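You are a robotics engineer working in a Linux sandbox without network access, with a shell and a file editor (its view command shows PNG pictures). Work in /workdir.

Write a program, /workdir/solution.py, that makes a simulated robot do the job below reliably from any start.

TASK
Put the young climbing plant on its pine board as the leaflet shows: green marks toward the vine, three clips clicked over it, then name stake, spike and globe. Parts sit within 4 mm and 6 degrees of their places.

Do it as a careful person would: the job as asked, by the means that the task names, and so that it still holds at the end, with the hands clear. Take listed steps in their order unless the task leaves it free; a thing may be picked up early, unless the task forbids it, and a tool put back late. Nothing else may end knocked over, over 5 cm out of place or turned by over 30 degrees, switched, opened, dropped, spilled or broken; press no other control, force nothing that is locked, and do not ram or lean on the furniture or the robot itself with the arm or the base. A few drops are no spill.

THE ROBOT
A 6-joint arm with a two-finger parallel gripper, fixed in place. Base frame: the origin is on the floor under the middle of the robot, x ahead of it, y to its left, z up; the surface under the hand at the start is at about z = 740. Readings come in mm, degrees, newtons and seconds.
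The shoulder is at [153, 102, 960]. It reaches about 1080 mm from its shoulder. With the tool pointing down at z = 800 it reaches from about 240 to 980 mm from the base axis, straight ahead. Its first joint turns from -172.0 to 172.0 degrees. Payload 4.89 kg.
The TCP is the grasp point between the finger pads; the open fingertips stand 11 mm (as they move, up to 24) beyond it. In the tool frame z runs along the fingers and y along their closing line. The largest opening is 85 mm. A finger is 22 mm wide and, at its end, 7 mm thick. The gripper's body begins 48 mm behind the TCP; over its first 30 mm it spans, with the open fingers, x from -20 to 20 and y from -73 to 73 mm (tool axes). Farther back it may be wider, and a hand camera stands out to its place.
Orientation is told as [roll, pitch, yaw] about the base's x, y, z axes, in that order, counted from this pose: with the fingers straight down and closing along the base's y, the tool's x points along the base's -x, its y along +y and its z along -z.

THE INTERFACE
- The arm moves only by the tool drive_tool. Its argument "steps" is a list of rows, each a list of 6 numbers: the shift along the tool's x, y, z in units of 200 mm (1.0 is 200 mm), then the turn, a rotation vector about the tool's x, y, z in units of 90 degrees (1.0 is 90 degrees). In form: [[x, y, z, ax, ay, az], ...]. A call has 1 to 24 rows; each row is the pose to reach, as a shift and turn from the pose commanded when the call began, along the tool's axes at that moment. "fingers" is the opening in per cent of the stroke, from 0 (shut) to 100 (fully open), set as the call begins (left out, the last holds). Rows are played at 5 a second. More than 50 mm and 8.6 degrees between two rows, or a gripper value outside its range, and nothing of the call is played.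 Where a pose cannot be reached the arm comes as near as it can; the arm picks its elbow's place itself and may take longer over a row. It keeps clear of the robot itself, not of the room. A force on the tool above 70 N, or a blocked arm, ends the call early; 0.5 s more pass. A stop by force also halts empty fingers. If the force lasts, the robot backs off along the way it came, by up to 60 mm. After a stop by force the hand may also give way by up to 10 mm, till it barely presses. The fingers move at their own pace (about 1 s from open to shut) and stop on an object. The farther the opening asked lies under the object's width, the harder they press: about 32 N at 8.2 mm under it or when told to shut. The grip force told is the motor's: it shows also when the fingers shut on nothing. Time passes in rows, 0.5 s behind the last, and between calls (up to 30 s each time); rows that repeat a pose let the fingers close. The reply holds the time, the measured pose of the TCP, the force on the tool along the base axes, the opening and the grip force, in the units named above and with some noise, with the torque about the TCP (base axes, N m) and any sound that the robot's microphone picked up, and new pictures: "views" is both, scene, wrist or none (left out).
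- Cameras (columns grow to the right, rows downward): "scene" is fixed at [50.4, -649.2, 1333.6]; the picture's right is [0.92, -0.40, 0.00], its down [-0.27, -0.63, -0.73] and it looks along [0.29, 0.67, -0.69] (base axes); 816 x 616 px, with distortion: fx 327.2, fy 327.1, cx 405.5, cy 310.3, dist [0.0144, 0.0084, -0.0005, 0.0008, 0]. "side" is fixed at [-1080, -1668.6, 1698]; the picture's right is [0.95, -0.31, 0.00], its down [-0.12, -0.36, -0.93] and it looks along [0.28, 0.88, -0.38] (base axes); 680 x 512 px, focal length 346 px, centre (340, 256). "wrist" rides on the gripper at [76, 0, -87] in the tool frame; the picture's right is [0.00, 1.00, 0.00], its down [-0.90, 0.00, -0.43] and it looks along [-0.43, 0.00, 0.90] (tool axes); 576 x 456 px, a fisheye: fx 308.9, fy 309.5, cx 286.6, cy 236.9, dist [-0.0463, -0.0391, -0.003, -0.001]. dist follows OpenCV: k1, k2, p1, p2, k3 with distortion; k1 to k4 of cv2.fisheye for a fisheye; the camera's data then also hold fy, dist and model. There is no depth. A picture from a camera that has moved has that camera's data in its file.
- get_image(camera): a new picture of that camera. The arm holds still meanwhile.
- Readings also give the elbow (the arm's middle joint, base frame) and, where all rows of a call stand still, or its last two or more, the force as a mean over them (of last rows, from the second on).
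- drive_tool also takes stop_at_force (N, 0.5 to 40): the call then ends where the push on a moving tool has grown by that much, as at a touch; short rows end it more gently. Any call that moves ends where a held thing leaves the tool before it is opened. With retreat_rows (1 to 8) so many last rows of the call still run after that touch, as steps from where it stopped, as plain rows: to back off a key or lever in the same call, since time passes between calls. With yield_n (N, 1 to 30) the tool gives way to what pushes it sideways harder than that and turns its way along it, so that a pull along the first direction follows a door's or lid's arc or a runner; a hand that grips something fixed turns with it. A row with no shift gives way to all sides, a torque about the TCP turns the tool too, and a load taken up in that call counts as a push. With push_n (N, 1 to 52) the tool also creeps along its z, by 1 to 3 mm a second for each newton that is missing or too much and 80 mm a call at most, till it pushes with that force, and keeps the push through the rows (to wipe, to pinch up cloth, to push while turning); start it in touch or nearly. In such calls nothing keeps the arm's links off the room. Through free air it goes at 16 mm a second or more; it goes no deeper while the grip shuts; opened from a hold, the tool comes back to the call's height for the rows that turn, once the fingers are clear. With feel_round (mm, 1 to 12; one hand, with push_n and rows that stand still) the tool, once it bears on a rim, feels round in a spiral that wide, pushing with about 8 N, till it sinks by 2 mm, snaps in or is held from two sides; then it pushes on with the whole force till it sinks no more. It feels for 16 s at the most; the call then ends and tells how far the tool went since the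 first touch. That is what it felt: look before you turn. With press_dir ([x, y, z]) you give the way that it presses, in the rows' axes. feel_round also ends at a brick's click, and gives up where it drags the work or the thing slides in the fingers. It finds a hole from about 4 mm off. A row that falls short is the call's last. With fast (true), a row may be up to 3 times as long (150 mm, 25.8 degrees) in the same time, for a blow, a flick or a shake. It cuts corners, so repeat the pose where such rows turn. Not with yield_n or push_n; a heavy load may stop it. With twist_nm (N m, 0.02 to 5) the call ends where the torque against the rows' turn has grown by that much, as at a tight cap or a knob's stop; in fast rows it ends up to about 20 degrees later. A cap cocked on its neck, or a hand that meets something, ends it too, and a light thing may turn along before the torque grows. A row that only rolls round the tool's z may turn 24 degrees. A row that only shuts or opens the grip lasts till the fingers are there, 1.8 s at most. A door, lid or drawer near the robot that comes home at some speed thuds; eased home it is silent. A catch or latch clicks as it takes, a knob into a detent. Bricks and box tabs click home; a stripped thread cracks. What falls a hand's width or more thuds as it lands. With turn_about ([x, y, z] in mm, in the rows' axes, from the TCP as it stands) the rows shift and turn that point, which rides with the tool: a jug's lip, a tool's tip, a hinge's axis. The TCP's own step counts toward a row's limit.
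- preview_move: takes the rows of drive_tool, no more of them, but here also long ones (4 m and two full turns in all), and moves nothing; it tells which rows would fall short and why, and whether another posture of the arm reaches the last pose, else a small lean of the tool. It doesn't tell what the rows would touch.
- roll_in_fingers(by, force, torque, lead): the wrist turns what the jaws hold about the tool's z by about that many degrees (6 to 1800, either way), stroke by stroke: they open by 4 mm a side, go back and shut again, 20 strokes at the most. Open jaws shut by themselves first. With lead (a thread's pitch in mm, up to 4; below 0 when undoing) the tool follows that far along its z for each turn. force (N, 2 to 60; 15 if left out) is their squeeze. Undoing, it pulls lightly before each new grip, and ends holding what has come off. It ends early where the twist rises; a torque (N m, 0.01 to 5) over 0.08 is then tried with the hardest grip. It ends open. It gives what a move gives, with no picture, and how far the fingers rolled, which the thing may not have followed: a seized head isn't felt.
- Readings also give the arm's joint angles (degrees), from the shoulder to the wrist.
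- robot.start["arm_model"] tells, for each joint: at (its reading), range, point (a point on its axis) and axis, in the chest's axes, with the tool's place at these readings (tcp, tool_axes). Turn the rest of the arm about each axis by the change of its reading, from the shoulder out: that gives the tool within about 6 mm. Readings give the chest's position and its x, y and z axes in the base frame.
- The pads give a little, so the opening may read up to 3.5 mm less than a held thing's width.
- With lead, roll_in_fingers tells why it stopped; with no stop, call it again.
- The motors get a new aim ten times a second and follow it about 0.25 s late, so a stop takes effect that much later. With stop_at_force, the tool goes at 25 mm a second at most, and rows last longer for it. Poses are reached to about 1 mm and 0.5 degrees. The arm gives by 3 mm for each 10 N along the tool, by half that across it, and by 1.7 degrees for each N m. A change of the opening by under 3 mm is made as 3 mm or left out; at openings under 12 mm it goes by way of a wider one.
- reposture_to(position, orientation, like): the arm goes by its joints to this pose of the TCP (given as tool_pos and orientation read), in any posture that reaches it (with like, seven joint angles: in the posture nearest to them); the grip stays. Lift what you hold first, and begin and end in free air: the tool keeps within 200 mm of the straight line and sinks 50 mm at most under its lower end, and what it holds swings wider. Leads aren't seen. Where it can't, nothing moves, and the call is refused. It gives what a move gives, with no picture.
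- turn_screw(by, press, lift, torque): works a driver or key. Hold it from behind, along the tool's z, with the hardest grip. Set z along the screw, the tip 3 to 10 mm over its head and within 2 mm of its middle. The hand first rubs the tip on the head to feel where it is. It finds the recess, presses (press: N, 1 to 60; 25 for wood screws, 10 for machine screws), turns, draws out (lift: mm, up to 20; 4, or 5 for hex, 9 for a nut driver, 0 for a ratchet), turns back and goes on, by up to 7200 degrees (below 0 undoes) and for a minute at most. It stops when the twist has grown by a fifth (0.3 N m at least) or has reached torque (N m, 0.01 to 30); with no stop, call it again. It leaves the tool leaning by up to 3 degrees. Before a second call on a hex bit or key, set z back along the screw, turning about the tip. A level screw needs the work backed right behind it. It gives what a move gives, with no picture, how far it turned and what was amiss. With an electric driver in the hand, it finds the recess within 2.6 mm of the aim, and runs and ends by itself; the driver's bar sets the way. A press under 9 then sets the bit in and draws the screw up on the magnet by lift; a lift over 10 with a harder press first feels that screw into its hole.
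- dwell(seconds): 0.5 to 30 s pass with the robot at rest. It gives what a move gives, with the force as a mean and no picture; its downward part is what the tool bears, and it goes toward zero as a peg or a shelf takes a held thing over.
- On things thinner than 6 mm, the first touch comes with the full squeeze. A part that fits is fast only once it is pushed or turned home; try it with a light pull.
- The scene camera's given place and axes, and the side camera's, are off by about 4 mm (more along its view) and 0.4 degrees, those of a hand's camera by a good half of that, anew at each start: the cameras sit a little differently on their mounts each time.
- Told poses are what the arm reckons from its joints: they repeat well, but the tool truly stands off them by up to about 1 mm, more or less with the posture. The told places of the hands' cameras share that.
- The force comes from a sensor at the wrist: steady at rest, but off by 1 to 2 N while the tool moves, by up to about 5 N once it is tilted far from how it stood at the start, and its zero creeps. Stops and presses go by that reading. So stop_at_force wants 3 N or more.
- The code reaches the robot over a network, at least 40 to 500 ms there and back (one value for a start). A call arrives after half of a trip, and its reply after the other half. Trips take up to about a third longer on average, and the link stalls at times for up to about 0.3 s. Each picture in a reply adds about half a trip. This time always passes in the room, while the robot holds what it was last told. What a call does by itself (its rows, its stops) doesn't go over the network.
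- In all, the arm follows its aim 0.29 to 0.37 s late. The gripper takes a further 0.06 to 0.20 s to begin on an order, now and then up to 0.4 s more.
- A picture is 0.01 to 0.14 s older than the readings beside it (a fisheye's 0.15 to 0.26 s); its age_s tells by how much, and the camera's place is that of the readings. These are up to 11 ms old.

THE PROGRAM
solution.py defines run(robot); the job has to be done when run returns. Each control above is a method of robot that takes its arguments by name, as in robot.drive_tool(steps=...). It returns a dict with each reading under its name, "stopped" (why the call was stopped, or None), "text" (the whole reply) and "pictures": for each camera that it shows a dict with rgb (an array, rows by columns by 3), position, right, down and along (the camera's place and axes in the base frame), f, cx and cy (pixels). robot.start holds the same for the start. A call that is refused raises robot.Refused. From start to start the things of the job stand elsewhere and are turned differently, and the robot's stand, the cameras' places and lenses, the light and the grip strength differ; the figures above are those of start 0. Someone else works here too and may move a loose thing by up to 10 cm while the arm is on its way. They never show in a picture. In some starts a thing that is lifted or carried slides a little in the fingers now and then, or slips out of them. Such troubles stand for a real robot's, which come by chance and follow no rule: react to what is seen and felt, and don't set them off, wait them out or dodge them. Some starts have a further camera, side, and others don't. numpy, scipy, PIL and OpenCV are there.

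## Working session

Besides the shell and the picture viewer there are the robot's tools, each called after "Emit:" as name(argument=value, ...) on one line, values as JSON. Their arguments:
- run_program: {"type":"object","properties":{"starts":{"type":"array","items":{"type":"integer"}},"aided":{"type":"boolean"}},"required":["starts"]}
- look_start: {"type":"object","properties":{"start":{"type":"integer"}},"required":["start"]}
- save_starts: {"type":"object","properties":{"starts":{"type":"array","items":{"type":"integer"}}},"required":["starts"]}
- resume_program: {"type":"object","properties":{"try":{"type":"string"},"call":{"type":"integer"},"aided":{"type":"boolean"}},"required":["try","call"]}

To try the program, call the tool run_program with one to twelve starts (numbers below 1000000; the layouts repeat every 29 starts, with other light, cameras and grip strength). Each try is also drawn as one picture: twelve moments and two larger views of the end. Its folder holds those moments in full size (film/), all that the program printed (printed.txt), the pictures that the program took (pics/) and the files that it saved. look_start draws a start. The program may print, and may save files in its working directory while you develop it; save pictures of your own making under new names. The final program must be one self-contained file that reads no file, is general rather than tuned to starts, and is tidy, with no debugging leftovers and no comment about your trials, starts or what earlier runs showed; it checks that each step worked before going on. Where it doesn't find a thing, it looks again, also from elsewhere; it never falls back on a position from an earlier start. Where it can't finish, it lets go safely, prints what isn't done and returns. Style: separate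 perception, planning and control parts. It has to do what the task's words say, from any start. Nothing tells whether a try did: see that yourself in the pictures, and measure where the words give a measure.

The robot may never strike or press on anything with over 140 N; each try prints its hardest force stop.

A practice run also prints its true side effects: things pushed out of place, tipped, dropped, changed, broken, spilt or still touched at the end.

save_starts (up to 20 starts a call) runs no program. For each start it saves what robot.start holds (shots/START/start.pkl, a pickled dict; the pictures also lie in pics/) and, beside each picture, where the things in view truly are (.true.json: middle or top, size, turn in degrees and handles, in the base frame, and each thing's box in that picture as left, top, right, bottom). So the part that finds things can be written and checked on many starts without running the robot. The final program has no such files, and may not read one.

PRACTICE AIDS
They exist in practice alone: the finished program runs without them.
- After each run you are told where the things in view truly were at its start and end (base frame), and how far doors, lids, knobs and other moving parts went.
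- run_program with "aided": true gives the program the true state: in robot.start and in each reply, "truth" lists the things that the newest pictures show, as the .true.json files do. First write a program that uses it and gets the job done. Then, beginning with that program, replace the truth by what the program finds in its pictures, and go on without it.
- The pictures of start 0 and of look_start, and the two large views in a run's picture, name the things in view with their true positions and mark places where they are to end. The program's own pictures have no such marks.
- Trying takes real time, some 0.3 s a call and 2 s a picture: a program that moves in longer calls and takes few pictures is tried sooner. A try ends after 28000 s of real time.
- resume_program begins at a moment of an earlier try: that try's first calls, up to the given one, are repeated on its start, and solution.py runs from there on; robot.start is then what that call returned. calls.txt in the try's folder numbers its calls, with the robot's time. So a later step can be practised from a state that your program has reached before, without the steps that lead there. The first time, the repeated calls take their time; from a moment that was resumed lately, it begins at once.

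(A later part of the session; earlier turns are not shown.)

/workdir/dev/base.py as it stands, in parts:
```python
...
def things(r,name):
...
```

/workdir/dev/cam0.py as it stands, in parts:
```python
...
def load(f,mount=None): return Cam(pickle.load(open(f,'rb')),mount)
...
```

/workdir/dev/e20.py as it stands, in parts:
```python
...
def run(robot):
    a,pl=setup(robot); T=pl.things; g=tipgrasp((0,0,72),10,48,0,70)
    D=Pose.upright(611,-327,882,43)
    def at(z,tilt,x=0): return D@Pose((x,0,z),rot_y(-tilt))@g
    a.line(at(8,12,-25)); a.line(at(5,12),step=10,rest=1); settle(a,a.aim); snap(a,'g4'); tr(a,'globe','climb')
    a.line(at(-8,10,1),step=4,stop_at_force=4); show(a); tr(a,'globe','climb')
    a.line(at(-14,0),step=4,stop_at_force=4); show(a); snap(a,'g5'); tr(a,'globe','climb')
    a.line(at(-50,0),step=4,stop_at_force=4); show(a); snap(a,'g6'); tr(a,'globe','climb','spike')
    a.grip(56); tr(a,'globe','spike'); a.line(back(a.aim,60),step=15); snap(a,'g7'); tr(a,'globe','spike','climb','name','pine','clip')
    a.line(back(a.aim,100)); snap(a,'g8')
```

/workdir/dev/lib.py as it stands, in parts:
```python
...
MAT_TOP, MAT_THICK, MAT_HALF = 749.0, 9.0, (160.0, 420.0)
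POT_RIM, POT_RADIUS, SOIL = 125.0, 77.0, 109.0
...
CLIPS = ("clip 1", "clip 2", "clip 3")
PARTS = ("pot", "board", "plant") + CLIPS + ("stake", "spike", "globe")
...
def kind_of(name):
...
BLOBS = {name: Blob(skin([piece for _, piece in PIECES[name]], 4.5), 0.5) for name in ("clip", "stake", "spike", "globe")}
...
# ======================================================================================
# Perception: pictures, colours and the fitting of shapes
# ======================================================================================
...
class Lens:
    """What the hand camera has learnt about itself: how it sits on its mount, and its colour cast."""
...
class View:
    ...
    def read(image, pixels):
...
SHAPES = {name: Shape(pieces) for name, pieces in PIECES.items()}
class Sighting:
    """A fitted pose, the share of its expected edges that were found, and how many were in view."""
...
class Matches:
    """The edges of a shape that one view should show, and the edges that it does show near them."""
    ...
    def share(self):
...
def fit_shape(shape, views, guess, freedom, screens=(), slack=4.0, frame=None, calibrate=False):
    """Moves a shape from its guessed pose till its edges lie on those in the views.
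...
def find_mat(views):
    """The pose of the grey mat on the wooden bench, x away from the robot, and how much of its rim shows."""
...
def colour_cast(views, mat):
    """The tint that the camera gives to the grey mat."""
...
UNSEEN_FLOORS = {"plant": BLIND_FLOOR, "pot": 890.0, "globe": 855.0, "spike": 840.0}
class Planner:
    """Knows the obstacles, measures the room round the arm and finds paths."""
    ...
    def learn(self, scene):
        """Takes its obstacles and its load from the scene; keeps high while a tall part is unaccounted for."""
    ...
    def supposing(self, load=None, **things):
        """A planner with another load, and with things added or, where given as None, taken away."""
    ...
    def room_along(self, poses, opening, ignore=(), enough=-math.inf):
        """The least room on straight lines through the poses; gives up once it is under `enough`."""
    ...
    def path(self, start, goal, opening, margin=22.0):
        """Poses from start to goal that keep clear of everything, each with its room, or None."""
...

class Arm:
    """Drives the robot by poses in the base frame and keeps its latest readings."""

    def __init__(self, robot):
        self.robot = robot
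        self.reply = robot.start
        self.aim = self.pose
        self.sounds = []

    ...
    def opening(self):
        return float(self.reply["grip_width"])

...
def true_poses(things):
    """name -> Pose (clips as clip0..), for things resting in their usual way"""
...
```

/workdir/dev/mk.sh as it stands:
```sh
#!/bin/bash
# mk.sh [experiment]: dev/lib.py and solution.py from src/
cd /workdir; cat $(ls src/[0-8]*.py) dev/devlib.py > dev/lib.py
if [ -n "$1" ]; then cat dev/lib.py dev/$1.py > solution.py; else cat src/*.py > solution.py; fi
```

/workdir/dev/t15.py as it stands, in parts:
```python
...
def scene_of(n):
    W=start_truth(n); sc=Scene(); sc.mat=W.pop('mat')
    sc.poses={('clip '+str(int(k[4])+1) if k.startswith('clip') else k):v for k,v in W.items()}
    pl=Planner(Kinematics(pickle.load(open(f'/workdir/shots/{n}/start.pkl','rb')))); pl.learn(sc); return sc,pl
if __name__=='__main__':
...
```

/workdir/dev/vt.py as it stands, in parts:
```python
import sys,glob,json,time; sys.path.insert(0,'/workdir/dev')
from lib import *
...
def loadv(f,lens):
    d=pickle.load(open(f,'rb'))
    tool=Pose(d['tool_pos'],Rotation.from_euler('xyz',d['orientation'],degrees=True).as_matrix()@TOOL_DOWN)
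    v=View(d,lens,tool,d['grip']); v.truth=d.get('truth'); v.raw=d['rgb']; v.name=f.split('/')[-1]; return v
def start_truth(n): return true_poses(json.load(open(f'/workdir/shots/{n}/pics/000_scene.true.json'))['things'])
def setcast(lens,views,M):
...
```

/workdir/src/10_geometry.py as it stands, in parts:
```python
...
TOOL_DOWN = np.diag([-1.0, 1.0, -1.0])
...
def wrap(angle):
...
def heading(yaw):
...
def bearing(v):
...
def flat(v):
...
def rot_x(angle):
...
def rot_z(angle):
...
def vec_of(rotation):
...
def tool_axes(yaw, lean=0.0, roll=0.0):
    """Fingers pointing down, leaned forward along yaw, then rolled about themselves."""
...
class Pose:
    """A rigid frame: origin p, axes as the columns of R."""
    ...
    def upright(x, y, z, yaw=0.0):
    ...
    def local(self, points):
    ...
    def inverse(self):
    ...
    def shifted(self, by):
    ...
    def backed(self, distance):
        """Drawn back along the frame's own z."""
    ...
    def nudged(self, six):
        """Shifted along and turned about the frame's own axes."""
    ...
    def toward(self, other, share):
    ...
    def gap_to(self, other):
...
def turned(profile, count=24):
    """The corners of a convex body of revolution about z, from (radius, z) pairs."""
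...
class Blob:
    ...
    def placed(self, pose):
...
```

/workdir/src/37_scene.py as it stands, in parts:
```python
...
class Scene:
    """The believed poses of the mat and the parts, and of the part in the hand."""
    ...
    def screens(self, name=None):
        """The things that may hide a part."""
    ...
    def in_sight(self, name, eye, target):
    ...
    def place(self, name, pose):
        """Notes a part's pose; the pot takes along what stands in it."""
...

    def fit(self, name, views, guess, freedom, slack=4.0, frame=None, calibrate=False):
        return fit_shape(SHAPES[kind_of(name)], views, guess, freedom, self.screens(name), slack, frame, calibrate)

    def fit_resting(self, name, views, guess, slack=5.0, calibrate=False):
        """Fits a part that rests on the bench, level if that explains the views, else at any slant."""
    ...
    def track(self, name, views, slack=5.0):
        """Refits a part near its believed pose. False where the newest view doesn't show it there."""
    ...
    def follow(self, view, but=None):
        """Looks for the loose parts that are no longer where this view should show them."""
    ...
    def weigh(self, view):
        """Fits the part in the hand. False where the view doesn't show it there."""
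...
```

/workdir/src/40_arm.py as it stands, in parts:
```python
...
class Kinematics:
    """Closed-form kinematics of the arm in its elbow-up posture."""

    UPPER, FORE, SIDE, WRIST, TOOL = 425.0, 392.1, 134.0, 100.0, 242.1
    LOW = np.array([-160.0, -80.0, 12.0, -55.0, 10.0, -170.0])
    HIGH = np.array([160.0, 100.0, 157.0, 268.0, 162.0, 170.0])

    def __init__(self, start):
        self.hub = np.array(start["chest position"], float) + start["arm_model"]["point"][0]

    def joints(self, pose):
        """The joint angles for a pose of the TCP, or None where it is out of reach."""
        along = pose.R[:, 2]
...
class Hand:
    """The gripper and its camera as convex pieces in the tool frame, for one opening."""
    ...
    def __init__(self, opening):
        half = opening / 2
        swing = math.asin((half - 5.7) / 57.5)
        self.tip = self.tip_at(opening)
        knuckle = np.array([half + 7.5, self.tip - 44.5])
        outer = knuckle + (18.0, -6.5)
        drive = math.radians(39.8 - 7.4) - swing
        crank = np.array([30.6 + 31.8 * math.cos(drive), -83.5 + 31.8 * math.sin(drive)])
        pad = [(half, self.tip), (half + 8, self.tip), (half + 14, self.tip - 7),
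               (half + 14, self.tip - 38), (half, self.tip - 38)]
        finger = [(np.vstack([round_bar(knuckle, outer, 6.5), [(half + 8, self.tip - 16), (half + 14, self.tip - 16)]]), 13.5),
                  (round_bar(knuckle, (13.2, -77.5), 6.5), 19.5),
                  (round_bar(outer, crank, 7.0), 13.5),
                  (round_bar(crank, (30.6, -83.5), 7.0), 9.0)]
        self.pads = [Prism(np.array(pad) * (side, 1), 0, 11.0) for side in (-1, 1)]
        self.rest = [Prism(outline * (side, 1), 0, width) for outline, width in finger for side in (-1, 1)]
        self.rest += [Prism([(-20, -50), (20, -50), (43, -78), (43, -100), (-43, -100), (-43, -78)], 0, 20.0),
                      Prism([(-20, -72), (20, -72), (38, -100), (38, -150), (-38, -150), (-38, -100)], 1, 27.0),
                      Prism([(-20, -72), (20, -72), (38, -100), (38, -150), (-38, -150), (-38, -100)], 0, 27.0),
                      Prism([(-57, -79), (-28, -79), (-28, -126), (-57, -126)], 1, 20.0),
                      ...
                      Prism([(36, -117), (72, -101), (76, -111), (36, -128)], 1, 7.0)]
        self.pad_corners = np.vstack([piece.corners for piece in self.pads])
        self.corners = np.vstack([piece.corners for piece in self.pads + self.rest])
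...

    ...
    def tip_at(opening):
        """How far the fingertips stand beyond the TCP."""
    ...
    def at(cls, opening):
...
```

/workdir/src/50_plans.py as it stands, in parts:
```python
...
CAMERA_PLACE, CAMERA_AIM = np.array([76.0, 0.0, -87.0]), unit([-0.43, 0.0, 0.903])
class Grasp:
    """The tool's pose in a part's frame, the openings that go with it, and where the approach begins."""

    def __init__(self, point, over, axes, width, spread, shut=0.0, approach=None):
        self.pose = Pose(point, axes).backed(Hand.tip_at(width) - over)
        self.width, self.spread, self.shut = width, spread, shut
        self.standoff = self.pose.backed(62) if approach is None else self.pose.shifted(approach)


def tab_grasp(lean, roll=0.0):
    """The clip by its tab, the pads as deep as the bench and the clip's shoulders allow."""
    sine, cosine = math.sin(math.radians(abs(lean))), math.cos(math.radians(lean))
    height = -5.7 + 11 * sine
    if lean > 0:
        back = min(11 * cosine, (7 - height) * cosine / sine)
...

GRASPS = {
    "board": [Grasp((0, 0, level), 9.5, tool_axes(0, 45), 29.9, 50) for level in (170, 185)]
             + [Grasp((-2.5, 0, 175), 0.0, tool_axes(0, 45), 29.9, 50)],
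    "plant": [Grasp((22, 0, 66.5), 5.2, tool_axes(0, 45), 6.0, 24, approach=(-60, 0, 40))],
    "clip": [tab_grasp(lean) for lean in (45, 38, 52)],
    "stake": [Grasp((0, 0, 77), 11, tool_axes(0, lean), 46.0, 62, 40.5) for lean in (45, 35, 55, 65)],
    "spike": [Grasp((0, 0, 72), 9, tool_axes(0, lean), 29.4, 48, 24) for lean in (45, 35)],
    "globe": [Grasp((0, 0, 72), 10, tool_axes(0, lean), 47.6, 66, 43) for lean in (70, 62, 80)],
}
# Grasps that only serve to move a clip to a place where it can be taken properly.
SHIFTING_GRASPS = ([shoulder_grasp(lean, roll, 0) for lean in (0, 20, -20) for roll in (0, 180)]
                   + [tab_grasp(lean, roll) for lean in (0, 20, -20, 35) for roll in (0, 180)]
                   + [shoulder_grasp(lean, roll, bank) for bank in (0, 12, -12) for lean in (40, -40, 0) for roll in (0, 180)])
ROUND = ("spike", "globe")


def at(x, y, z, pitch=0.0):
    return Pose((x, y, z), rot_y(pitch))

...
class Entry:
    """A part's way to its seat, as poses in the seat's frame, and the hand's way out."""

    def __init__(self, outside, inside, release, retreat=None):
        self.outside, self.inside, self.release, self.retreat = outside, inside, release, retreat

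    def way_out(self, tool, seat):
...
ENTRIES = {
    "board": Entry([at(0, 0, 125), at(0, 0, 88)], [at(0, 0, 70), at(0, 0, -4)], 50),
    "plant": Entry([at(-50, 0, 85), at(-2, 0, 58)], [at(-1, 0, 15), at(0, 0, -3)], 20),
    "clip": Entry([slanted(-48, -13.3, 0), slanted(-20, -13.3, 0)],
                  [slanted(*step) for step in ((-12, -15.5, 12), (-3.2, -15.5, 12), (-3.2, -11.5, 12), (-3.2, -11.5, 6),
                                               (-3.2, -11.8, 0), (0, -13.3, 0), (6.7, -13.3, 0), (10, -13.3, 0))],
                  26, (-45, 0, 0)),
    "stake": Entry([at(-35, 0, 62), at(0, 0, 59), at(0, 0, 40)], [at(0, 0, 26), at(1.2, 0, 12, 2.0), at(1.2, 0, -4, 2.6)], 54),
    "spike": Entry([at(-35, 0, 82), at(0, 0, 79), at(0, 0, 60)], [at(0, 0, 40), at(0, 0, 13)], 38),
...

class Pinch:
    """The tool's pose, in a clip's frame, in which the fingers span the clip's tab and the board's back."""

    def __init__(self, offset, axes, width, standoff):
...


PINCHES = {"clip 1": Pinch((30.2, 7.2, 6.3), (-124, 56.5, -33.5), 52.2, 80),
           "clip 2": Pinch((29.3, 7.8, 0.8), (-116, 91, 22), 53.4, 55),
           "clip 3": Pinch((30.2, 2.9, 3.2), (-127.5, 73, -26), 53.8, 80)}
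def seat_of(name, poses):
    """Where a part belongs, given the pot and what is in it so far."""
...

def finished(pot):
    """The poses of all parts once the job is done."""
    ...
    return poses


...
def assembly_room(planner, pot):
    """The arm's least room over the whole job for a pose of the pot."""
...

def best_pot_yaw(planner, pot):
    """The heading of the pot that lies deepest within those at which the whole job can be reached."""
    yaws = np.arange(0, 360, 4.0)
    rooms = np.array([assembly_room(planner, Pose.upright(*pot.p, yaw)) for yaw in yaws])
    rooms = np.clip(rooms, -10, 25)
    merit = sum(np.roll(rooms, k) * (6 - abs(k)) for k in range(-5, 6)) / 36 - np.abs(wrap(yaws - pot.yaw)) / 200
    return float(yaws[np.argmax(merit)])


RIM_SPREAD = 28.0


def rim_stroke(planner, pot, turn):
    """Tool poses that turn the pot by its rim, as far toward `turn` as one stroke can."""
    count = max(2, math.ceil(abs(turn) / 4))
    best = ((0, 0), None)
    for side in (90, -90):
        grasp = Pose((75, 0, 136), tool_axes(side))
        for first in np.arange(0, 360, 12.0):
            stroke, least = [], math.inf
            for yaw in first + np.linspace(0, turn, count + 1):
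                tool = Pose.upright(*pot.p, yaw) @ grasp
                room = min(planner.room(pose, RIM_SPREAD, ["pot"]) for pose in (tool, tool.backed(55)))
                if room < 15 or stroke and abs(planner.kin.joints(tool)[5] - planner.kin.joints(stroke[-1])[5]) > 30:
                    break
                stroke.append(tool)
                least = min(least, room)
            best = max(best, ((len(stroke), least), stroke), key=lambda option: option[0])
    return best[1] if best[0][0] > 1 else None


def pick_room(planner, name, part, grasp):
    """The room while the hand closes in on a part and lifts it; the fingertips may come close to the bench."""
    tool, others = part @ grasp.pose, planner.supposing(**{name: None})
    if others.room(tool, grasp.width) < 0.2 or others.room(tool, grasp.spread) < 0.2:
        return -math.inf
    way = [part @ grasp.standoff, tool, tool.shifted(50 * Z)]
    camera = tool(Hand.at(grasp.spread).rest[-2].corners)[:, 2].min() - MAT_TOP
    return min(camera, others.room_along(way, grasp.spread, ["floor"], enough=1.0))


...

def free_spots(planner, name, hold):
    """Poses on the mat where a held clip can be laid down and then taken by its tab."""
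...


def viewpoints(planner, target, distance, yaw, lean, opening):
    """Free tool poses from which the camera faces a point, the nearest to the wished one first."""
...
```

```bash
cd /workdir && python3 - <<'E'
s=open('src/50_plans.py').read()
s=s.replace('''    def __init__(self, point, over, axes, width, spread, shut=0.0, approach=None):
        self.pose = Pose(point, axes).backed(Hand.tip_at(width) - over)
        self.width, self.spread, self.shut = width, spread, shut
        self.standoff = self.pose.backed(62) if approach is None else self.pose.shifted(approach)
''','''    def __init__(self, point, over, axes, width, spread, shut=0.0, approach=None):
        self.pose = Pose(point, axes).backed(Hand.tip_at(width) - over)
        self.width, self.spread, self.shut = width, spread, shut
        self.standoff = self.pose.backed(62) if approach is None else self.pose.shifted(approach)


def stake_grasp(yaw, lean):
    """The stake by the edges of its plate."""
    width = 46 * math.cos(math.radians(yaw))
    return Grasp((0, 0, 77), 7, tool_axes(yaw, lean), width, 59, width - 6)
''')
a=s.index('GRASPS = {'); b=s.index('# Grasps that only')
s=s[:a]+'''GRASPS = {
    "board": [Grasp((depth, 0, level), over, tool_axes(0, 45), 29.9, 50, approach=approach)
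              for depth, level, over in ((0, 170, 9.5), (0, 185, 9.5), (-2.5, 175, 0)) for approach in (None, (-55, 0, 0))],
    "plant": [Grasp((22, 0, 66.5), 5.2, tool_axes(0, lean), 6.0, 24, approach=approach)
              for approach in ((-60, 0, 40), (-38, 0, 30)) for lean in (45, 38, 30)],
    "clip": [tab_grasp(lean) for lean in (45, 38, 52, 30)],
    "stake": [stake_grasp(yaw, lean) for yaw in (0, 10, -10) for lean in (55, 45, 65)],
    "spike": [Grasp((0, 0, 72), over, tool_axes(0, lean), 29.4, 48, 24) for over in (7, 4) for lean in (45, 35)],
    "globe": [Grasp((0, 0, 72), 10, tool_axes(0, lean), 47.6, 66, 43) for lean in (62, 70, 52)],
}
'''+s[b:]
s=s.replace('''ROUND = ("spike", "globe")
''','''ROUND = ("spike", "globe")
# How else a part may be taken to stand: round ones turned at will, the stake tipped within the play of its holder.
STANCES = {name: [Pose(R=rot_z(spin)) for spin in range(0, 360, 15)] for name in ROUND}
STANCES["stake"] = [Pose((0, 0, 12), rot_x(bank)) @ Pose((0, 0, -12)) for bank in (0, -6, 6)]
''')
s=s.replace('''[at(0, 0, 26), at(1.2, 0, 12, 2.0), at(1.2, 0, -4, 2.6)], 54),''','''[at(0, 0, 26), at(-1.2, 0, 12, -2.0), at(-1.2, 0, -4, -2.6)], 53),''')
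s=s.replace('''

class Pinch:''','''STOWING = Entry([at(-30, 0, 65), at(0, 0, 42)], [at(0, 0, 20), at(0, 0, -8)], 58)
HOLDER_SEATS = {"spike": Pose((40, -190, 4)), "globe": Pose((40, -291, 4))}


class Pinch:''')
a=s.index('def best_pot_yaw'); b=s.index('def free_spots')
s=s[:a]+'''def best_pot_yaw(planner, pot):
    """The heading of the pot that lies deepest within those at which the whole job can be reached, and its merit."""
    yaws = bearing(pot.p) + np.arange(56, 132, 3.0)
    rooms = np.clip([assembly_room(planner, Pose.upright(*pot.p, yaw)) for yaw in yaws], -10, 25)
    merit = np.convolve(np.pad(rooms, 3, constant_values=-10), np.array([1, 2, 3, 4, 3, 2, 1]) / 16, "valid")
    best = np.argmax(merit - np.abs(wrap(yaws - pot.yaw)) / 50)
    return float(yaws[best]), float(min(merit[best], rooms[best]))


RIM_SPREAD = 28.0


def rim_stroke(planner, pot, goal):
    """Tool poses that move the pot by its rim, as far toward a goal as one stroke can."""
    shift, turn = pot.gap_to(goal)
    count = max(2, math.ceil(turn / 4), math.ceil(shift / 6))
    stations = [pot.toward(goal, k / count) for k in range(count + 1)]
    best = ((1, 0), None)
    for side, first in itertools.product((90, -90), range(0, 360, 15)):
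        grasp = Pose(R=rot_z(first)) @ Pose((75, 0, 136), tool_axes(side))
        stroke, least, roll = [], math.inf, None
        for k in range(count + 1):
            tool = stations[k] @ grasp
            q = planner.kin.joints(tool)
            if q is None or roll is not None and abs(q[5] - roll) > 30:
                break
            if k % 3 == 0 or k == count:
                room = min(planner.room(pose, RIM_SPREAD, ["pot"]) for pose in (tool, tool.backed(55)))
                if room < 20:
                    break
                least = min(least, room)
            stroke, roll = stroke + [tool], q[5]
        best = max(best, ((len(stroke), least), stroke), key=lambda option: option[0])
    return best[1]


def pick_room(planner, name, part, grasp, ignore=()):
    """The room while the hand closes in on a part and lifts it; the fingertips may come close to the bench."""
    tool, others = part @ grasp.pose, planner.supposing(**{name: None})
    if min(others.room(tool, opening, ignore) for opening in (grasp.width, grasp.spread)) < 0.2:
        return -math.inf
    way = [part @ grasp.standoff, tool, tool.shifted(50 * Z)]
    camera = tool(Hand.at(grasp.spread).camera.corners)[:, 2].min() - MAT_TOP
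    return min(camera, others.room_along(way, grasp.spread, ["floor", *ignore], enough=1.0))


def pick_options(planner, name, part, grasps, ignore=()):
    """Ways to take a part, best first: its stance, the grasp, and the room that they leave."""
    options = []
    for (rank, grasp), stance in itertools.product(enumerate(grasps), STANCES.get(name, [Pose()])):
        room = pick_room(planner, name, part @ stance, grasp, ignore)
        if room > 2.0:
            q = planner.kin.joints(part @ stance @ grasp.standoff)
            ease = min(np.minimum(q - planner.kin.LOW, planner.kin.HIGH - q).min(), 30)
            merit = min(room, 12) + ease / 15 - abs(q[5]) / 120 - 0.6 * rank - 0.4 * stance.tilt
            options.append((merit, stance, grasp, room))
    return [option[1:] for option in sorted(options, key=lambda option: -option[0])]


def blocker(planner, name, part, loose):
    """A loose part without which this one could be taken."""
    grasps = GRASPS[kind_of(name)] + (SHIFTING_GRASPS if name in CLIPS else [])
    for other in sorted(loose, key=lambda other: np.linalg.norm(planner.things[other].centre - part.p))[:3]:
        if pick_options(planner.supposing(**{other: None}), name, part, grasps):
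            return other
    return None


'''+s[b:]
s=s.replace('''def viewpoints(''','''def holder_seats(planner, name, hold):
    """Poses in which a held spike or globe can be stood in its holder."""
    empty = planner.supposing()
    seat = planner.mat @ HOLDER_SEATS[name]
    for turn in (0, 20, -20, 45, -45, 70, -70):
        spun = Pose.upright(*seat.p, bearing(seat.p) + turn)
        tools = [spun @ pose @ hold.inverse() for pose in STOWING.outside + [Pose()]]
        if empty.room_along(tools + [tools[-1].backed(62)], STOWING.release, enough=6) > 6:
            yield spun


def viewpoints(''')
open('src/50_plans.py','w').write(s)
s=open('src/40_arm.py').read()
s=s.replace('''        self.pad_corners =''','''        self.camera = self.rest[-2]
        self.pad_corners =''').replace('-80.0, 12.0,','-80.0, 9.0,')
open('src/40_arm.py','w').write(s)
s=open('src/37_scene.py').read()
s=s.replace('''    def fit(self, name''','''    def swap(self, one, other):
        self.poses[one], self.poses[other] = self.poses[other], self.poses[one]

    def lifted(self, name, hold):
        self.held, self.hold = name, hold
        del self.poses[name]
        self.potted = [other for other in self.potted if other != name]

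    def released(self, pose, potted=False):
        """Notes where the held part was let go; None where that is unknown."""
        if pose is not None:
            self.poses[self.held] = pose
        self.potted += [self.held] * potted
        self.held, self.hold = None, None

    def fit(self, name''')
open('src/37_scene.py','w').write(s)
E
cat > src/60_control.py <<'E'


# ======================================================================================
# Control: moving the arm and the fingers
# ======================================================================================

class Trouble(Exception):
    """A step did not work out."""


class Dropped(Trouble):
    """What the fingers held has left them."""


class Arm:
    """Drives the robot by poses in the base frame and keeps its latest readings."""

    def __init__(self, robot):
        self.robot = robot
        self.reply = robot.start
        self.aim = self.pose
        self.sounds = []
        self.held_width = None

    @property
    def pose(self):
        turn = Rotation.from_euler("xyz", self.reply["orientation"], degrees=True).as_matrix()
        return Pose(self.reply["tool_pos"], turn @ TOOL_DOWN)

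    @property
    def opening(self):
        return float(self.reply["grip_width"])

    def _note(self, reply):
        self.reply = {**self.reply, **reply}
        self.sounds += [line[6:].strip() for line in reply["text"].splitlines() if line.startswith("heard:")]

    def _check_grip(self):
        if self.held_width is not None and self.opening < self.held_width - 3:
            self.held_width = None
            raise Dropped("it slipped out of the fingers")

    def picture(self):
        self._note(self.robot.get_image(camera="wrist"))
        self._check_grip()
        return self.reply["pictures"]["wrist"]

    def play(self, poses, **options):
        """Plays poses as rows. False where the call was stopped or fell short."""
        for first in range(0, len(poses), 24):
            part = poses[first:first + 24]
            rows = [np.r_[self.aim.local(pose.p) / 200, vec_of(self.aim.R.T @ pose.R) / 90].tolist() for pose in part]
            self._note(self.robot.drive_tool(steps=rows, **options))
            shift, turn = self.pose.gap_to(part[-1])
            arrived = not self.reply["stopped"] and shift < 8 and turn < 4
            self.aim = part[-1] if arrived else self.pose
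            self._check_grip()
            if not arrived:
                return False
        return True

    def line(self, goal, step=20.0, **options):
        """A straight move in rows of at most `step`."""
        shift, turn = self.aim.gap_to(goal)
        count = max(1, math.ceil(shift / step), math.ceil(turn / min(7.5, step / 2)))
        return self.play([self.aim.toward(goal, (k + 1) / count) for k in range(count)] + [goal], **options)

    def settle(self, goal, step=15.0):
        """A straight move through free air that ends with the readings on the goal."""
        for _ in range(3):
            if not self.line(goal, step):
                raise Trouble("the arm was held up")
            self.aim = self.pose
            shift, turn = self.aim.gap_to(goal)
            if shift < 0.35 and turn < 0.2:
                break

    def grip(self, opening):
        self.play([self.aim] * 4, fingers=float(np.clip(opening / 0.85, 0, 100)))
        return self.opening

    def release(self, opening):
        self.held_width = None
        self.grip(opening)
E
cat > src/70_handling.py <<'E'


# ======================================================================================
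# Control: looking, picking and placing
# ======================================================================================

# Views for a close look: distance, heading and lean. The heading counts from a part's own where it has a front.
CLOSE_VIEWS = {"pot": [(220, 30, 0), (200, -50, 20)], "board": [(260, 0, 0)], "plant": [(250, 35, 25)],
               "clip": [(190, 0, -10)], "stake": [(190, -40, 20), (190, 40, 20)],
               "spike": [(210, 40, 10)], "globe": [(220, 40, 10)]}
CALIBRATION_VIEWS = [(260, 0, -20), (200, 70, 10), (165, 40, 35), (200, -70, 10), (175, -20, 35)]
NUDGES = [(0, 0), (1, 0), (-1, 0), (0, 1.2), (0, -1.2), (2, 0), (-2, 0)]


class Handler:
    """Moves the hand about, keeps the scene up to date from its camera, and picks and places parts."""

    def __init__(self, robot):
        self.arm = Arm(robot)
        self.planner = Planner(Kinematics(robot.start))
        self.scene = Scene()
        self.lens = Lens()

    @property
    def world(self):
        """The planner, up to date with the scene."""
        self.planner.learn(self.scene)
        return self.planner

    def travel(self, goal, opening=None):
        """Goes to a pose round the obstacles. False where there is no way."""
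        narrowing = opening is not None and opening < self.arm.opening - 1
        if narrowing:
            self.arm.grip(opening)
        rows = self.world.path(self.arm.aim, goal, max(self.arm.opening, opening or 0))
        if rows is None:
            return False
        options = {} if opening is None or narrowing else {"fingers": opening / 0.85}
        if not self.arm.play(rows + [goal], **options):
            raise Trouble("the arm was held up")
        return True

    def look(self, target=None):
        """A picture from here, in which the held part is refitted and the other parts are checked."""
        view = View(self.arm.picture(), self.lens, self.arm.pose, self.arm.opening)
        if self.scene.held:
            self.scene.weigh(view)
        if self.scene.mat is not None:
            self.scene.follow(view, target)
        return view

    def look_at(self, point, distance, yaw, lean, target=None):
        """A picture of a point from the best free viewpoint near the wished one; None where there is none."""
        opening = None if self.scene.held else 85
        poses = viewpoints(self.world, point, distance, yaw, lean, opening or self.arm.opening)
        poses = (pose for pose in poses if target is None or self.scene.in_sight(target, pose(CAMERA_PLACE), point))
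        for pose in itertools.islice(poses, 4):
            if self.travel(pose, opening):
                return self.look(target)
        return None

    def survey(self, swing=0.0):
        """Pictures of the whole mat from above."""
        mat = self.scene.mat
        sides = sorted((-300, -100, 100, 300), reverse=bool(mat.local(self.arm.aim.p)[1] > 0))
        views = [self.look_at(mat((130, side, 0)), 530, mat.yaw + swing, 0) for side in sides]
        return [view for view in views if view]

    def search(self, names):
        """Finds parts anywhere on the bench, looking again from other directions for those that stay hidden."""
        for swing in (0, -40, 40):
            views = self.survey(swing)
            names = [name for name in names if not (views and self.scene.find(name, views))]
            if not names:
                return
        raise Trouble("could not find " + ", ".join(names))

    def locate(self, name, wishes=None):
        """Close pictures that agree on where a part is; follows it where it has been moved."""
        scene, views = self.scene, []
        wishes = wishes or CLOSE_VIEWS[kind_of(name)]
        for _ in range(len(wishes) + 4):
            if name not in scene.poses:
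                self.search([name])
            pose = scene.poses[name]
            point = pose({"pot": (0, 0, SOIL), "plant": (15, 0, 70)}.get(name, SHAPES[kind_of(name)].centre))
            front = {"plant": pose.yaw, "stake": pose.yaw}.get(name, bearing(point)) if pose.tilt < 30 else bearing(point)
            distance, yaw, lean = wishes[len(views)]
            view = self.look_at(point, distance, front + yaw, lean, name)
            if view is None:
                wishes = wishes[:len(views)] + wishes[len(views) + 1:]
            elif scene.track(name, views + [view]):
                views.append(view)
            elif scene.find(name, [view], point):
                views = []
            else:
                views = []
                self.search([name])
            if len(views) == len(wishes):
                break
        if not views:
            raise Trouble(f"could not get a clear look at the {name}")
        return views

    def options(self, name, grasps):
        ignore = PARTS if name in self.scene.potted else ()
        return pick_options(self.world, name, self.scene.poses[name], grasps, ignore)

    def pick(self, name, views, options):
        """Grasps and lifts a part. False, with the hand clear and empty, where it wasn't there as expected."""
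        scene, arm = self.scene, self.arm
        for stance, grasp, _ in options[:4]:
            planned = scene.poses[name]
            if self.travel(planned @ stance @ grasp.standoff, grasp.spread):
                break
        else:
            raise Trouble(f"found no way to the {name}")
        if not scene.track(name, views + [self.look(name)], 3.0) or planned.gap_to(scene.poses[name])[0] > 6:
            return False
        part, standoff = scene.poses[name] @ stance, arm.aim
        tool = part @ grasp.pose
        if self.world.supposing(**{name: None}).room(tool, grasp.spread, ["floor", *scene.potted, "pot"]) < 0:
            return False
        arm.settle(tool.toward(part @ grasp.standoff, 0.35))
        arm.line(tool, 5, stop_at_force=5)
        if arm.pose.gap_to(tool)[0] > 3 or abs(arm.grip(grasp.shut) - grasp.width) > 2.5:
            arm.grip(grasp.spread)
            arm.line(standoff, 12)
            return False
        arm.held_width = arm.opening
        scene.lifted(name, grasp.pose.inverse())
        upward = part.R[:, 2] if name in ("stake", "plant") and part.tilt < 30 else Z
        if not arm.line(arm.aim.shifted(upward * (70 if name == "board" else 58)), 10):
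            raise Trouble(f"the {name} did not come up")
        self.look()
        return True

    def take(self, name):
        """Picks a part up in a grasp that can seat it, first shifting it or its neighbour where need be."""
        for _ in range(6):
            views = self.locate(name)
            options = self.options(name, GRASPS[kind_of(name)])
            cramped = not options or name in CLIPS and options[0][2] < 5
            if cramped and name in CLIPS and self.options(name, SHIFTING_GRASPS):
                self.set_aside(name, views)
            elif not options:
                loose = [other for other in CLIPS + ROUND if other in self.scene.poses and other not in [name] + self.scene.potted]
                other = blocker(self.world, name, self.scene.poses[name], loose)
                if other is None:
                    raise Trouble(f"the {name} cannot be grasped where it is")
                self.set_aside(other, self.locate(other))
            elif self.pick(name, views, options):
                return
        raise Trouble(f"could not pick up the {name}")

    def set_aside(self, name, views):
        options = self.options(name, SHIFTING_GRASPS if name in CLIPS else GRASPS[name])
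        if options and self.pick(name, views, options):
            self.put_down()

    def put_down(self):
        """Lays a held clip on a free spot, or stands a held spike or globe in its holder."""
        scene, arm, name = self.scene, self.arm, self.scene.held
        if name in ROUND:
            for seat in holder_seats(self.world, name, scene.hold):
                if self.travel(self.tool_for(seat @ STOWING.outside[0])):
                    return self.insert(STOWING, lambda view: seat, (-8, 12), potted=False)
            raise Trouble(f"found no place to put down the {name}")
        for spot in itertools.islice(free_spots(self.world, name, scene.hold), 6):
            if self.travel(self.tool_for(spot.shifted(50 * Z))):
                self.look()
                if self.world.supposing().room(self.tool_for(spot), 46, ["floor"]) > 8:
                    arm.settle(self.tool_for(spot.shifted(12 * Z)))
                    arm.line(self.tool_for(spot), 4, stop_at_force=4)
                    arm.release(arm.opening + 14)
                    scene.released(spot)
                    arm.line(arm.aim.shifted(55 * Z), 12)
                    return
        raise Trouble(f"found no place to put down the {name}")

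    def tool_for(self, part):
        """The tool pose that brings the held part to a pose."""
        return part @ self.scene.hold.inverse()

    def insert(self, entry, sight, depths=(-3, 3.5), potted=True):
        """From the first pose of an entry, leads the held part to its seat and lets go of it there.

        `sight` gives the seat's pose from a fresh picture; `depths` are the heights over the seat that count as home.
        """
        scene, arm = self.scene, self.arm
        seat = sight(self.look())
        for pose in entry.outside[1:]:
            arm.settle(self.tool_for(seat @ pose))
        for nudge in NUDGES:
            seat = sight(self.look())
            hover = self.tool_for(seat @ entry.outside[-1]).shifted(seat.R @ (*nudge, 0))
            arm.settle(hover)
            passed = [hover]
            for pose in entry.inside:
                if not arm.line(self.tool_for(seat @ pose).shifted(seat.R @ (*nudge, 0)), 4, stop_at_force=entry.push):
                    break
                passed.append(arm.aim)
            part = arm.pose @ scene.hold
            if self.is_home(seat, part, depths, sight):
                arm.release(entry.release)
                scene.released(part, potted)
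                arm.line(entry.way_out(arm.aim, seat), 12)
                return
            for pose in passed[::-1]:
                arm.line(pose, 6)
        raise Trouble(f"the {scene.held} does not go in")

    def is_home(self, seat, part, depths, sight):
        if self.scene.held not in CLIPS:
            return depths[0] < seat.local(part.p)[2] < depths[1]
        seat = sight(self.look())
        x, y, z = seat.local((self.arm.pose @ self.scene.hold).p)
        return x > -5.5 and abs(y) < 2 and abs(z) < 3
E
cat > src/90_job.py <<'E'


# ======================================================================================
# The job
# ======================================================================================

class Job(Handler):
    """The steps of the leaflet, each checked before the next."""

    def __init__(self, robot):
        super().__init__(robot)
        self.done = []

    def find_bench(self):
        """Rises above everything, finds the mat and the parts, and calibrates the camera on the pot."""
        arm, scene, views = self.arm, self.scene, []
        arm.line(Pose((*arm.aim.p[:2], max(1200, arm.aim.p[2])), arm.aim.R), 30, fingers=100)
        first = float(np.clip(bearing(arm.aim.p), -35, 55))
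        for yaw in [first] + sorted((-40, 10, 60), key=lambda yaw: abs(yaw - first))[1:]:
            if self.travel(Pose(500 * heading(yaw) + 1260 * Z, tool_axes(yaw))):
                views.append(self.look())
                mat, score = find_mat(views)
                if score > 0.7:
                    break
        if not views or score < 0.35:
            raise Trouble("could not find the mat")
        self.lens.cast = colour_cast(views, mat)
        scene.mat = mat
        views = self.survey()
        scene.fit_mat(views, 12.0)
        self.lens.cast = colour_cast(views, scene.mat)
        missing = [name for name in PARTS if not scene.find(name, views)]
        if set(missing) & set(UNSEEN_FLOORS):
            self.search([name for name in missing if name in UNSEEN_FLOORS])
        close = self.locate("pot", CALIBRATION_VIEWS)
        steady = [view for view in views if scene.shows("pot", view)]
        for slack in (4.0, 2.0):
            scene.place("pot", scene.fit_resting("pot", steady + close, scene.poses["pot"], slack, calibrate=True).pose)
        scene.fit_mat(views + close, 4.0)
        for name in [name for name in scene.poses if name != "pot"]:
            scene.track(name, sorted(views, key=lambda view: scene.shows(name, view)))

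    def turn_pot(self):
        """Turns the pot by its rim till the arm can reach every step of the job."""
        arm, scene = self.arm, self.scene
        for _ in range(5):
            pot = scene.poses["pot"]
            goal = best_pot_pose(self.world, pot)
            shift, turn = pot.gap_to(goal)
            if shift < 8 and turn < 3.5:
                return
            stroke = rim_stroke(self.world, pot, goal)
            if stroke is None or not self.travel(stroke[0].backed(55), RIM_SPREAD):
                raise Trouble("found no way to turn the pot")
            if scene.track("pot", [self.look("pot")]) and pot.gap_to(scene.poses["pot"])[0] < 4:
                arm.line(stroke[0], 6, stop_at_force=5)
                if 2 < arm.grip(0) < 9:
                    held = arm.pose.inverse() @ pot
                    arm.play(stroke[1:] + stroke[-1:])
                    scene.place("pot", arm.pose @ held)
                arm.grip(RIM_SPREAD)
                arm.line(arm.aim.backed(55), 15)
            self.locate("pot")
        raise Trouble("the pot would not turn")

    def sight_seat(self, name, view):
        """The seat of a part, from a fresh fit of what it goes into."""
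        scene = self.scene
        anchors = ["board"] if name in CLIPS else ["pot", "spike"] if name == "globe" else ["pot"]
        for anchor in anchors:
            if not scene.track(anchor, [view], 3.0) and anchor != "spike":
                raise Moved(f"the {anchor} is not where it was")
        return seat_of(name, scene.poses)

    def seat(self, name):
        """Takes a part, puts it in its place and looks whether it sits there."""
        scene, entry = self.scene, ENTRIES[kind_of(name)]
        for _ in range(3):
            if scene.held != name:
                self.take(name)
            if not self.travel(self.tool_for(seat_of(name, scene.poses) @ entry.outside[0])):
                raise Trouble(f"found no way to bring the {name} to the pot")
            self.insert(entry, functools.partial(self.sight_seat, name), (-3, 17) if name == "spike" else (-3, 3.5))
            if self.sits(name):
                return
        raise Trouble(f"the {name} does not sit right")

    def sits(self, name):
        """Whether a part that has just been let go is within its tolerance."""
        scene, view = self.scene, self.look(name)
        seat = seat_of(name, scene.poses)
        if name == "spike":
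            scene.place(name, seat)
        scene.track("board" if name in CLIPS else "pot", [view], 3.0)
        if not scene.track(name, [view], 4.0):
            scene.forget(name)
            return False
        shift, turn = misfit(name, scene.poses)
        return shift < (6.0 if name in CLIPS else 3.8) and turn < (10 if name in CLIPS else 4.8)

    def easiest_clip(self, name):
        """Gives the name of the next clip to the loose one that is easiest to take."""
        def ease(other):
            rooms = [[room for _, _, room in self.options(other, grasps)] for grasps in (GRASPS["clip"], SHIFTING_GRASPS[:6])]
            return 2 * min(max(rooms[0], default=0), 10) + min(max(rooms[1], default=0), 10)

        loose = [other for other in CLIPS if other in self.scene.poses and other not in self.scene.potted]
        if name in loose:
            self.scene.swap(name, max(loose, key=ease))

    def click(self, name):
        """Squeezes a seated clip and the board together till the clip snaps home."""
        arm, scene, pinch = self.arm, self.scene, PINCHES[name]
        for _ in range(3):
            if not self.travel(seat_of(name, scene.poses) @ pinch.standoff, pinch.spread):
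                raise Trouble(f"found no way to squeeze {name}")
            standoff, view = arm.aim, self.look()
            self.sight_seat(name, view)
            scene.track(name, [view], 3.0)
            tool = pinch_pose(name, scene.poses)
            arm.settle(tool.backed(30))
            arm.line(tool, 5, stop_at_force=5)
            heard = len(arm.sounds)
            for squeeze in (3.5, 7, 10.5, 14) if arm.pose.gap_to(tool)[0] < 3 else ():
                arm.grip(pinch.width - squeeze)
                if any("snap" in sound for sound in arm.sounds[heard:]):
                    break
            arm.grip(pinch.spread)
            arm.line(standoff, 12)
            if any("snap" in sound for sound in arm.sounds[heard:]):
                scene.place(name, seat_of(name, scene.poses))
                return
        raise Trouble(f"{name} did not click")

    def fit_clip(self, name):
        if name not in self.scene.potted:
            if self.scene.held != name:
                self.easiest_clip(name)
            self.seat(name)
        self.click(name)

    def attempt(self, label, step, *names):
        """Runs a step; after trouble, gets clear and runs it again."""
        for remaining in (3, 2, 1, 0):
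            try:
                step(*names)
                self.done.append(label)
                return
            except Trouble as trouble:
                print(f"{label}: {trouble}")
                if not remaining:
                    raise
                self.recover(trouble)

    def recover(self, trouble):
        if isinstance(trouble, Dropped):
            self.scene.released(None)
            self.arm.grip(self.arm.opening + 10)

    def work(self):
        self.attempt("look", self.find_bench)
        self.attempt("pot", self.turn_pot)
        for name in PARTS[1:]:
            self.attempt(name, self.fit_clip if name in CLIPS else self.seat, name)

    def withdraw(self):
        """Takes the hand up and away from the plant."""
        yaw = bearing(self.arm.aim.p)
        for turn in (0, -25, 25):
            if self.travel(Pose(480 * heading(yaw + turn) + 1260 * Z, tool_axes(yaw + turn))):
                return


def run(robot):
    job = Job(robot)
    try:
        job.work()
    except Trouble:
        print("Not done:", ", ".join(name for name in PARTS[1:] if name not in job.done))
    job.withdraw()
E
python3 - <<'E'
s=open('/workdir/src/60_control.py').read()
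s=s.replace('''class Arm:''','''class Moved(Trouble):
    """The pot is no longer where it was."""


class Arm:''')
open('/workdir/src/60_control.py','w').write(s)
s=open('/workdir/src/50_plans.py').read()
s=s.replace('''release, retreat=None):
        self.outside, self.inside, self.release, self.retreat = outside, inside, release, retreat
''','''release, retreat=None, push=4.5):
        self.outside, self.inside, self.release, self.retreat, self.push = outside, inside, release, retreat, push
''')
s=s.replace('''def finished(pot):''','''def misfit(name, poses):
    """How far a part's middle is from its place, and by how much it is turned."""
    seat, pose, centre = seat_of(name, poses), poses[name], SHAPES[kind_of(name)].centre
    turn = (seat.inverse() @ pose).tilt if name in ROUND else seat.gap_to(pose)[1]
    return float(np.linalg.norm(seat(centre) - pose(centre))), turn


def pinch_pose(name, poses):
    """The tool's pose for squeezing a clip that sits loosely in its notch."""
    seat = seat_of(name, poses)
    tab = seat.local(poses[name]((-21, 0, 0))) + (21, 0, 0)
    return seat @ Pose(np.clip(tab, (-4, -1, -2), (0, 1, 1))) @ PINCHES[name].pose


def finished(pot):''')
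s=s.replace('''RIM_SPREAD = 28.0''','''def best_pot_pose(planner, pot):
    """A pose of the pot at which the whole job can be reached, shifted from the present one only where need be."""
    others = planner.supposing(BLOBS["pot"], pot=None)
    inward = heading(bearing(pot.p)) * np.sign(730 - flat(pot.p))
    best = (-math.inf, pot)
    for shift in [0 * Z] + [reach * rot_z(swing) @ inward for reach in (35, 70, 105) for swing in (0, 45, -45)]:
        way = [BLOBS["pot"].placed(pot.shifted(share * shift)).points for share in (0.5, 1)]
        on_mat = np.all(np.abs(planner.mat.local(pot.p + shift)[:2]) < np.subtract(MAT_HALF, 55))
        if not shift.any() or on_mat and min(thing.distance(np.vstack(way)).min() for thing in others.things.values()) > 6:
            yaw, merit = best_pot_yaw(planner, pot.shifted(shift))
            best = max(best, (merit, Pose.upright(*pot.p + shift, yaw)), key=lambda option: option[0])
            if merit > 5:
                break
    return best[1]


RIM_SPREAD = 28.0''')
open('/workdir/src/50_plans.py','w').write(s)
s=open('/workdir/src/37_scene.py').read()
s=s.replace('''    def fit(self, name''','''    def forget(self, name):
        del self.poses[name]
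        self.potted = [other for other in self.potted if other != name]

    def fit_mat(self, views, slack):
        freedom = (15, 15, 0.01, 0.01, 0.01, 2)
        self.mat = fit_shape(SHAPES["mat"], views, self.mat, freedom, self.screens(), slack).pose

    def shows(self, name, view):
        """The share of a part's edges that a view shows at its believed pose; 0 where it is hardly in view."""
        matches = Matches(view, SHAPES[kind_of(name)], self.poses[name], self.screens(name), 3)
        return matches.share() if matches.count >= 15 else 0.0

    def fit(self, name''').replace('''        del self.poses[name]
        self.potted = [other for other in self.potted if other != name]

    def released''','''        self.forget(name)

    def released''')
open('/workdir/src/37_scene.py','w').write(s)
s=open('/workdir/src/90_job.py').read()
s=s.replace('if scene.shows("pot", view)]','if scene.shows("pot", view) > 0.3]')
open('/workdir/src/90_job.py','w').write(s)
E
cat > dev/fake.py <<'E'
# dry run with true poses instead of pictures: python3 dev/fake.py START...
import sys,pickle,os,json,time; sys.path[:0]=['/workdir','/workdir/dev']
import numpy as np, solution as S, lib
from scipy.spatial.transform import Rotation
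V='-v' in sys.argv
class Fake:
    class Refused(Exception): pass
    def __init__(s,n):
        s.start=pickle.load(open(f'/workdir/shots/{n}/start.pkl','rb')); s.r=dict(s.start,stopped=None); s.r['pictures']={'wrist':{}}
        W=lib.true_poses(json.load(open(f'/workdir/shots/{n}/pics/000_scene.true.json'))['things']); W={k:S.Pose(v.p,v.R) for k,v in W.items()}
        s.mat=W.pop('mat'); s.W={('clip '+str(int(k[4])+1) if k.startswith('clip') else k):v for k,v in W.items()}
        s.P=S.Pose(s.r['tool_pos'],Rotation.from_euler('xyz',s.r['orientation'],degrees=True).as_matrix()@S.TOOL_DOWN); s.K=S.Kinematics(s.start); s.calls=s.pics=0; s.low=[]
    def drive_tool(s,steps,fingers=None,**k):
        last=s.P; s.calls+=1; f=sys._getframe(2); names=[]
        while f: names.append(f.f_code.co_name); f=f.f_back
        for r in steps:
            P=s.P.nudged(np.array(r)*([200]*3+[90]*3)); g=last.gap_to(P); assert g[0]<=50 and g[1]<=8.6,g; last=P
            if s.K.joints(P) is None: s.low.append('REACH '+'/'.join(names[:3]))
        text=''; sc=s.job.scene
        if 'insert' in names and k.get('stop_at_force') and sc.held not in S.CLIPS:
            fl=sys._getframe(3).f_locals; z=fl['seat'].local((P@sc.hold).p)[2]
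            if z<0: P=P.shifted(-z*S.Z)
        s.P=P; s.r=dict(s.r,tool_pos=P.p.round(1).tolist(),orientation=Rotation.from_matrix(P.R@S.TOOL_DOWN).as_euler('xyz',degrees=True).round(1).tolist(),time_s=round(s.r['time_s']+0.2*len(steps)+0.8,1))
        if fingers is not None:
            w=fingers*.85; fl=sys._getframe(3).f_locals
            if names[1]=='pick' and w<fl['grasp'].width: w=fl['grasp'].width
            if names[1]=='turn_pot': w=max(w,4.8)
            if names[1]=='click' and w<50: text='heard: snap'
            s.r['grip_width']=w
        s.r['text']=text
        return s.r
    def get_image(s,camera): s.pics+=1; return dict(s.r,text='')
class View:
    def __init__(s,pic,lens,tool,opening): s.tool=tool
def dry(n):
    f=Fake(n); S.View=View; S.find_mat=lambda v:(f.mat,1); S.colour_cast=lambda *a:0; C=S.Scene
    C.fit_mat=C.follow=lambda *a:None; C.weigh=C.track=lambda *a:True; C.shows=lambda *a:1
    def find(s,name,views,near=None):
        if name in f.W: s.poses[name]=f.W[name]
        return name in f.W
    C.find=find; C.fit_resting=lambda s,name,v,g,*a,**k:S.Sighting(g,[1],[99])
    ev=[]
    class J(S.Job):
        def set_aside(s,name,views): ev.append('aside '+name); super().set_aside(name,views)
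        def pick(s,name,views,options):
            st,g,r=options[0]; G=S.GRASPS[S.kind_of(name)]; ev.append(f'{name[:2]}{name[5:]}:{G.index(g) if g in G else "s"}{"b" if st.tilt>1 else ""}/{r:.0f}'); return super().pick(name,views,options)
        def look_at(s,*a):
            v=super().look_at(*a)
            if v is None: ev.append(f'NOVIEW {a[4:]}')
            return v
    j=f.job=J(f); t=time.process_time()
    try: j.work()
    except S.Trouble as e: print('FAILED',e)
    j.withdraw()
    print(n,f'{f.calls}c {f.pics}p {f.r["time_s"]:.0f}s cpu {time.process_time()-t:.0f}',' '.join(e for e in ev if not e.startswith('aside cl')),set(f.low) or '',flush=True)
for n in sys.argv[1:]:
    if n!='-v': dry(int(n))
E
dev/mk.sh; python3 dev/fake.py 0
```

```text
0 215c 76p 491s cpu 245 bo:0/48 pl:0/34 cl1:1/12 cl2:s/17 cl2:0/21 cl3:s/59 cl3:0/21 st:0/46 sp:0/17 gl:0/35 
```

```bash
cd /workdir
OMP_NUM_THREADS=1 OPENBLAS_NUM_THREADS=1 python3 -m cProfile -o /tmp/p.prof dev/fake.py 0; python3 - <<'E'
import pstats
p=pstats.Stats('/tmp/p.prof'); p.sort_stats('cumtime').print_stats('solution',26)
E
```

```text
0 215c 76p 491s cpu 288 bo:0/48 pl:0/34 cl1:1/12 cl2:s/17 cl2:0/21 cl3:s/59 cl3:0/21 st:0/46 sp:0/17 gl:0/35 
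Thu Dec 24 16:17:31 2026    /tmp/p.prof

         68059811 function calls (67885449 primitive calls) in 290.426 seconds

   Ordered by: cumulative time
   List reduced from 2488 to 193 due to restriction <'solution'>
   List reduced from 193 to 26 due to restriction <26>

   ncalls  tottime  percall  cumtime  percall filename:lineno(function)
        1    0.000    0.000  286.389  286.389 /workdir/solution.py:1987(work)
       10    0.000    0.000  286.389   28.639 /workdir/solution.py:1969(attempt)
    31107   16.910    0.001  266.351    0.009 /workdir/solution.py:1085(room)
       48    0.005    0.000  226.370    4.716 /workdir/solution.py:1639(travel)
       48    0.045    0.001  225.560    4.699 /workdir/solution.py:1156(path)
        8    0.001    0.000  208.187   26.023 /workdir/solution.py:1902(seat)
        3    0.000    0.000  173.357   57.786 /workdir/solution.py:1962(fit_clip)
    17897    0.693    0.000  169.730    0.009 /workdir/solution.py:1163(clear)
       25    0.197    0.008  168.241    6.730 /workdir/solution.py:1187(_detour)
     2155    0.043    0.000  154.424    0.072 /workdir/solution.py:1168(free)
    18320    0.317    0.000  152.222    0.008 /workdir/solution.py:1171(<genexpr>)
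  2817413   76.586    0.000  146.915    0.000 /workdir/solution.py:1038(segment_distance)
        8    0.000    0.000  141.443   17.680 /workdir/solution.py:1747(take)
     1747    0.015    0.000  104.720    0.060 /workdir/solution.py:1205(<genexpr>)
       22    0.001    0.000   62.430    2.838 /workdir/solution.py:1661(look_at)
       12    0.001    0.000   61.401    5.117 /workdir/solution.py:1687(locate)
       48    0.183    0.004   51.742    1.078 /workdir/solution.py:1229(_paced)
        3    0.001    0.000   51.429   17.143 /workdir/solution.py:1938(click)
      418    0.016    0.000   49.587    0.119 /workdir/solution.py:1457(pick_room)
       26    0.001    0.000   49.041    1.886 /workdir/solution.py:1714(options)
       26    0.015    0.001   48.966    1.883 /workdir/solution.py:1467(pick_options)
    46376    1.412    0.000   48.148    0.001 /workdir/solution.py:1034(distance)
       25    0.005    0.000   45.175    1.807 /workdir/solution.py:1214(_shortened)
      257    0.119    0.000   43.668    0.170 /workdir/solution.py:1144(room_along)
   742016   28.727    0.000   43.284    0.000 /workdir/solution.py:971(distance)
        2    0.000    0.000   37.978   18.989 /workdir/solution.py:1765(set_aside)
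```

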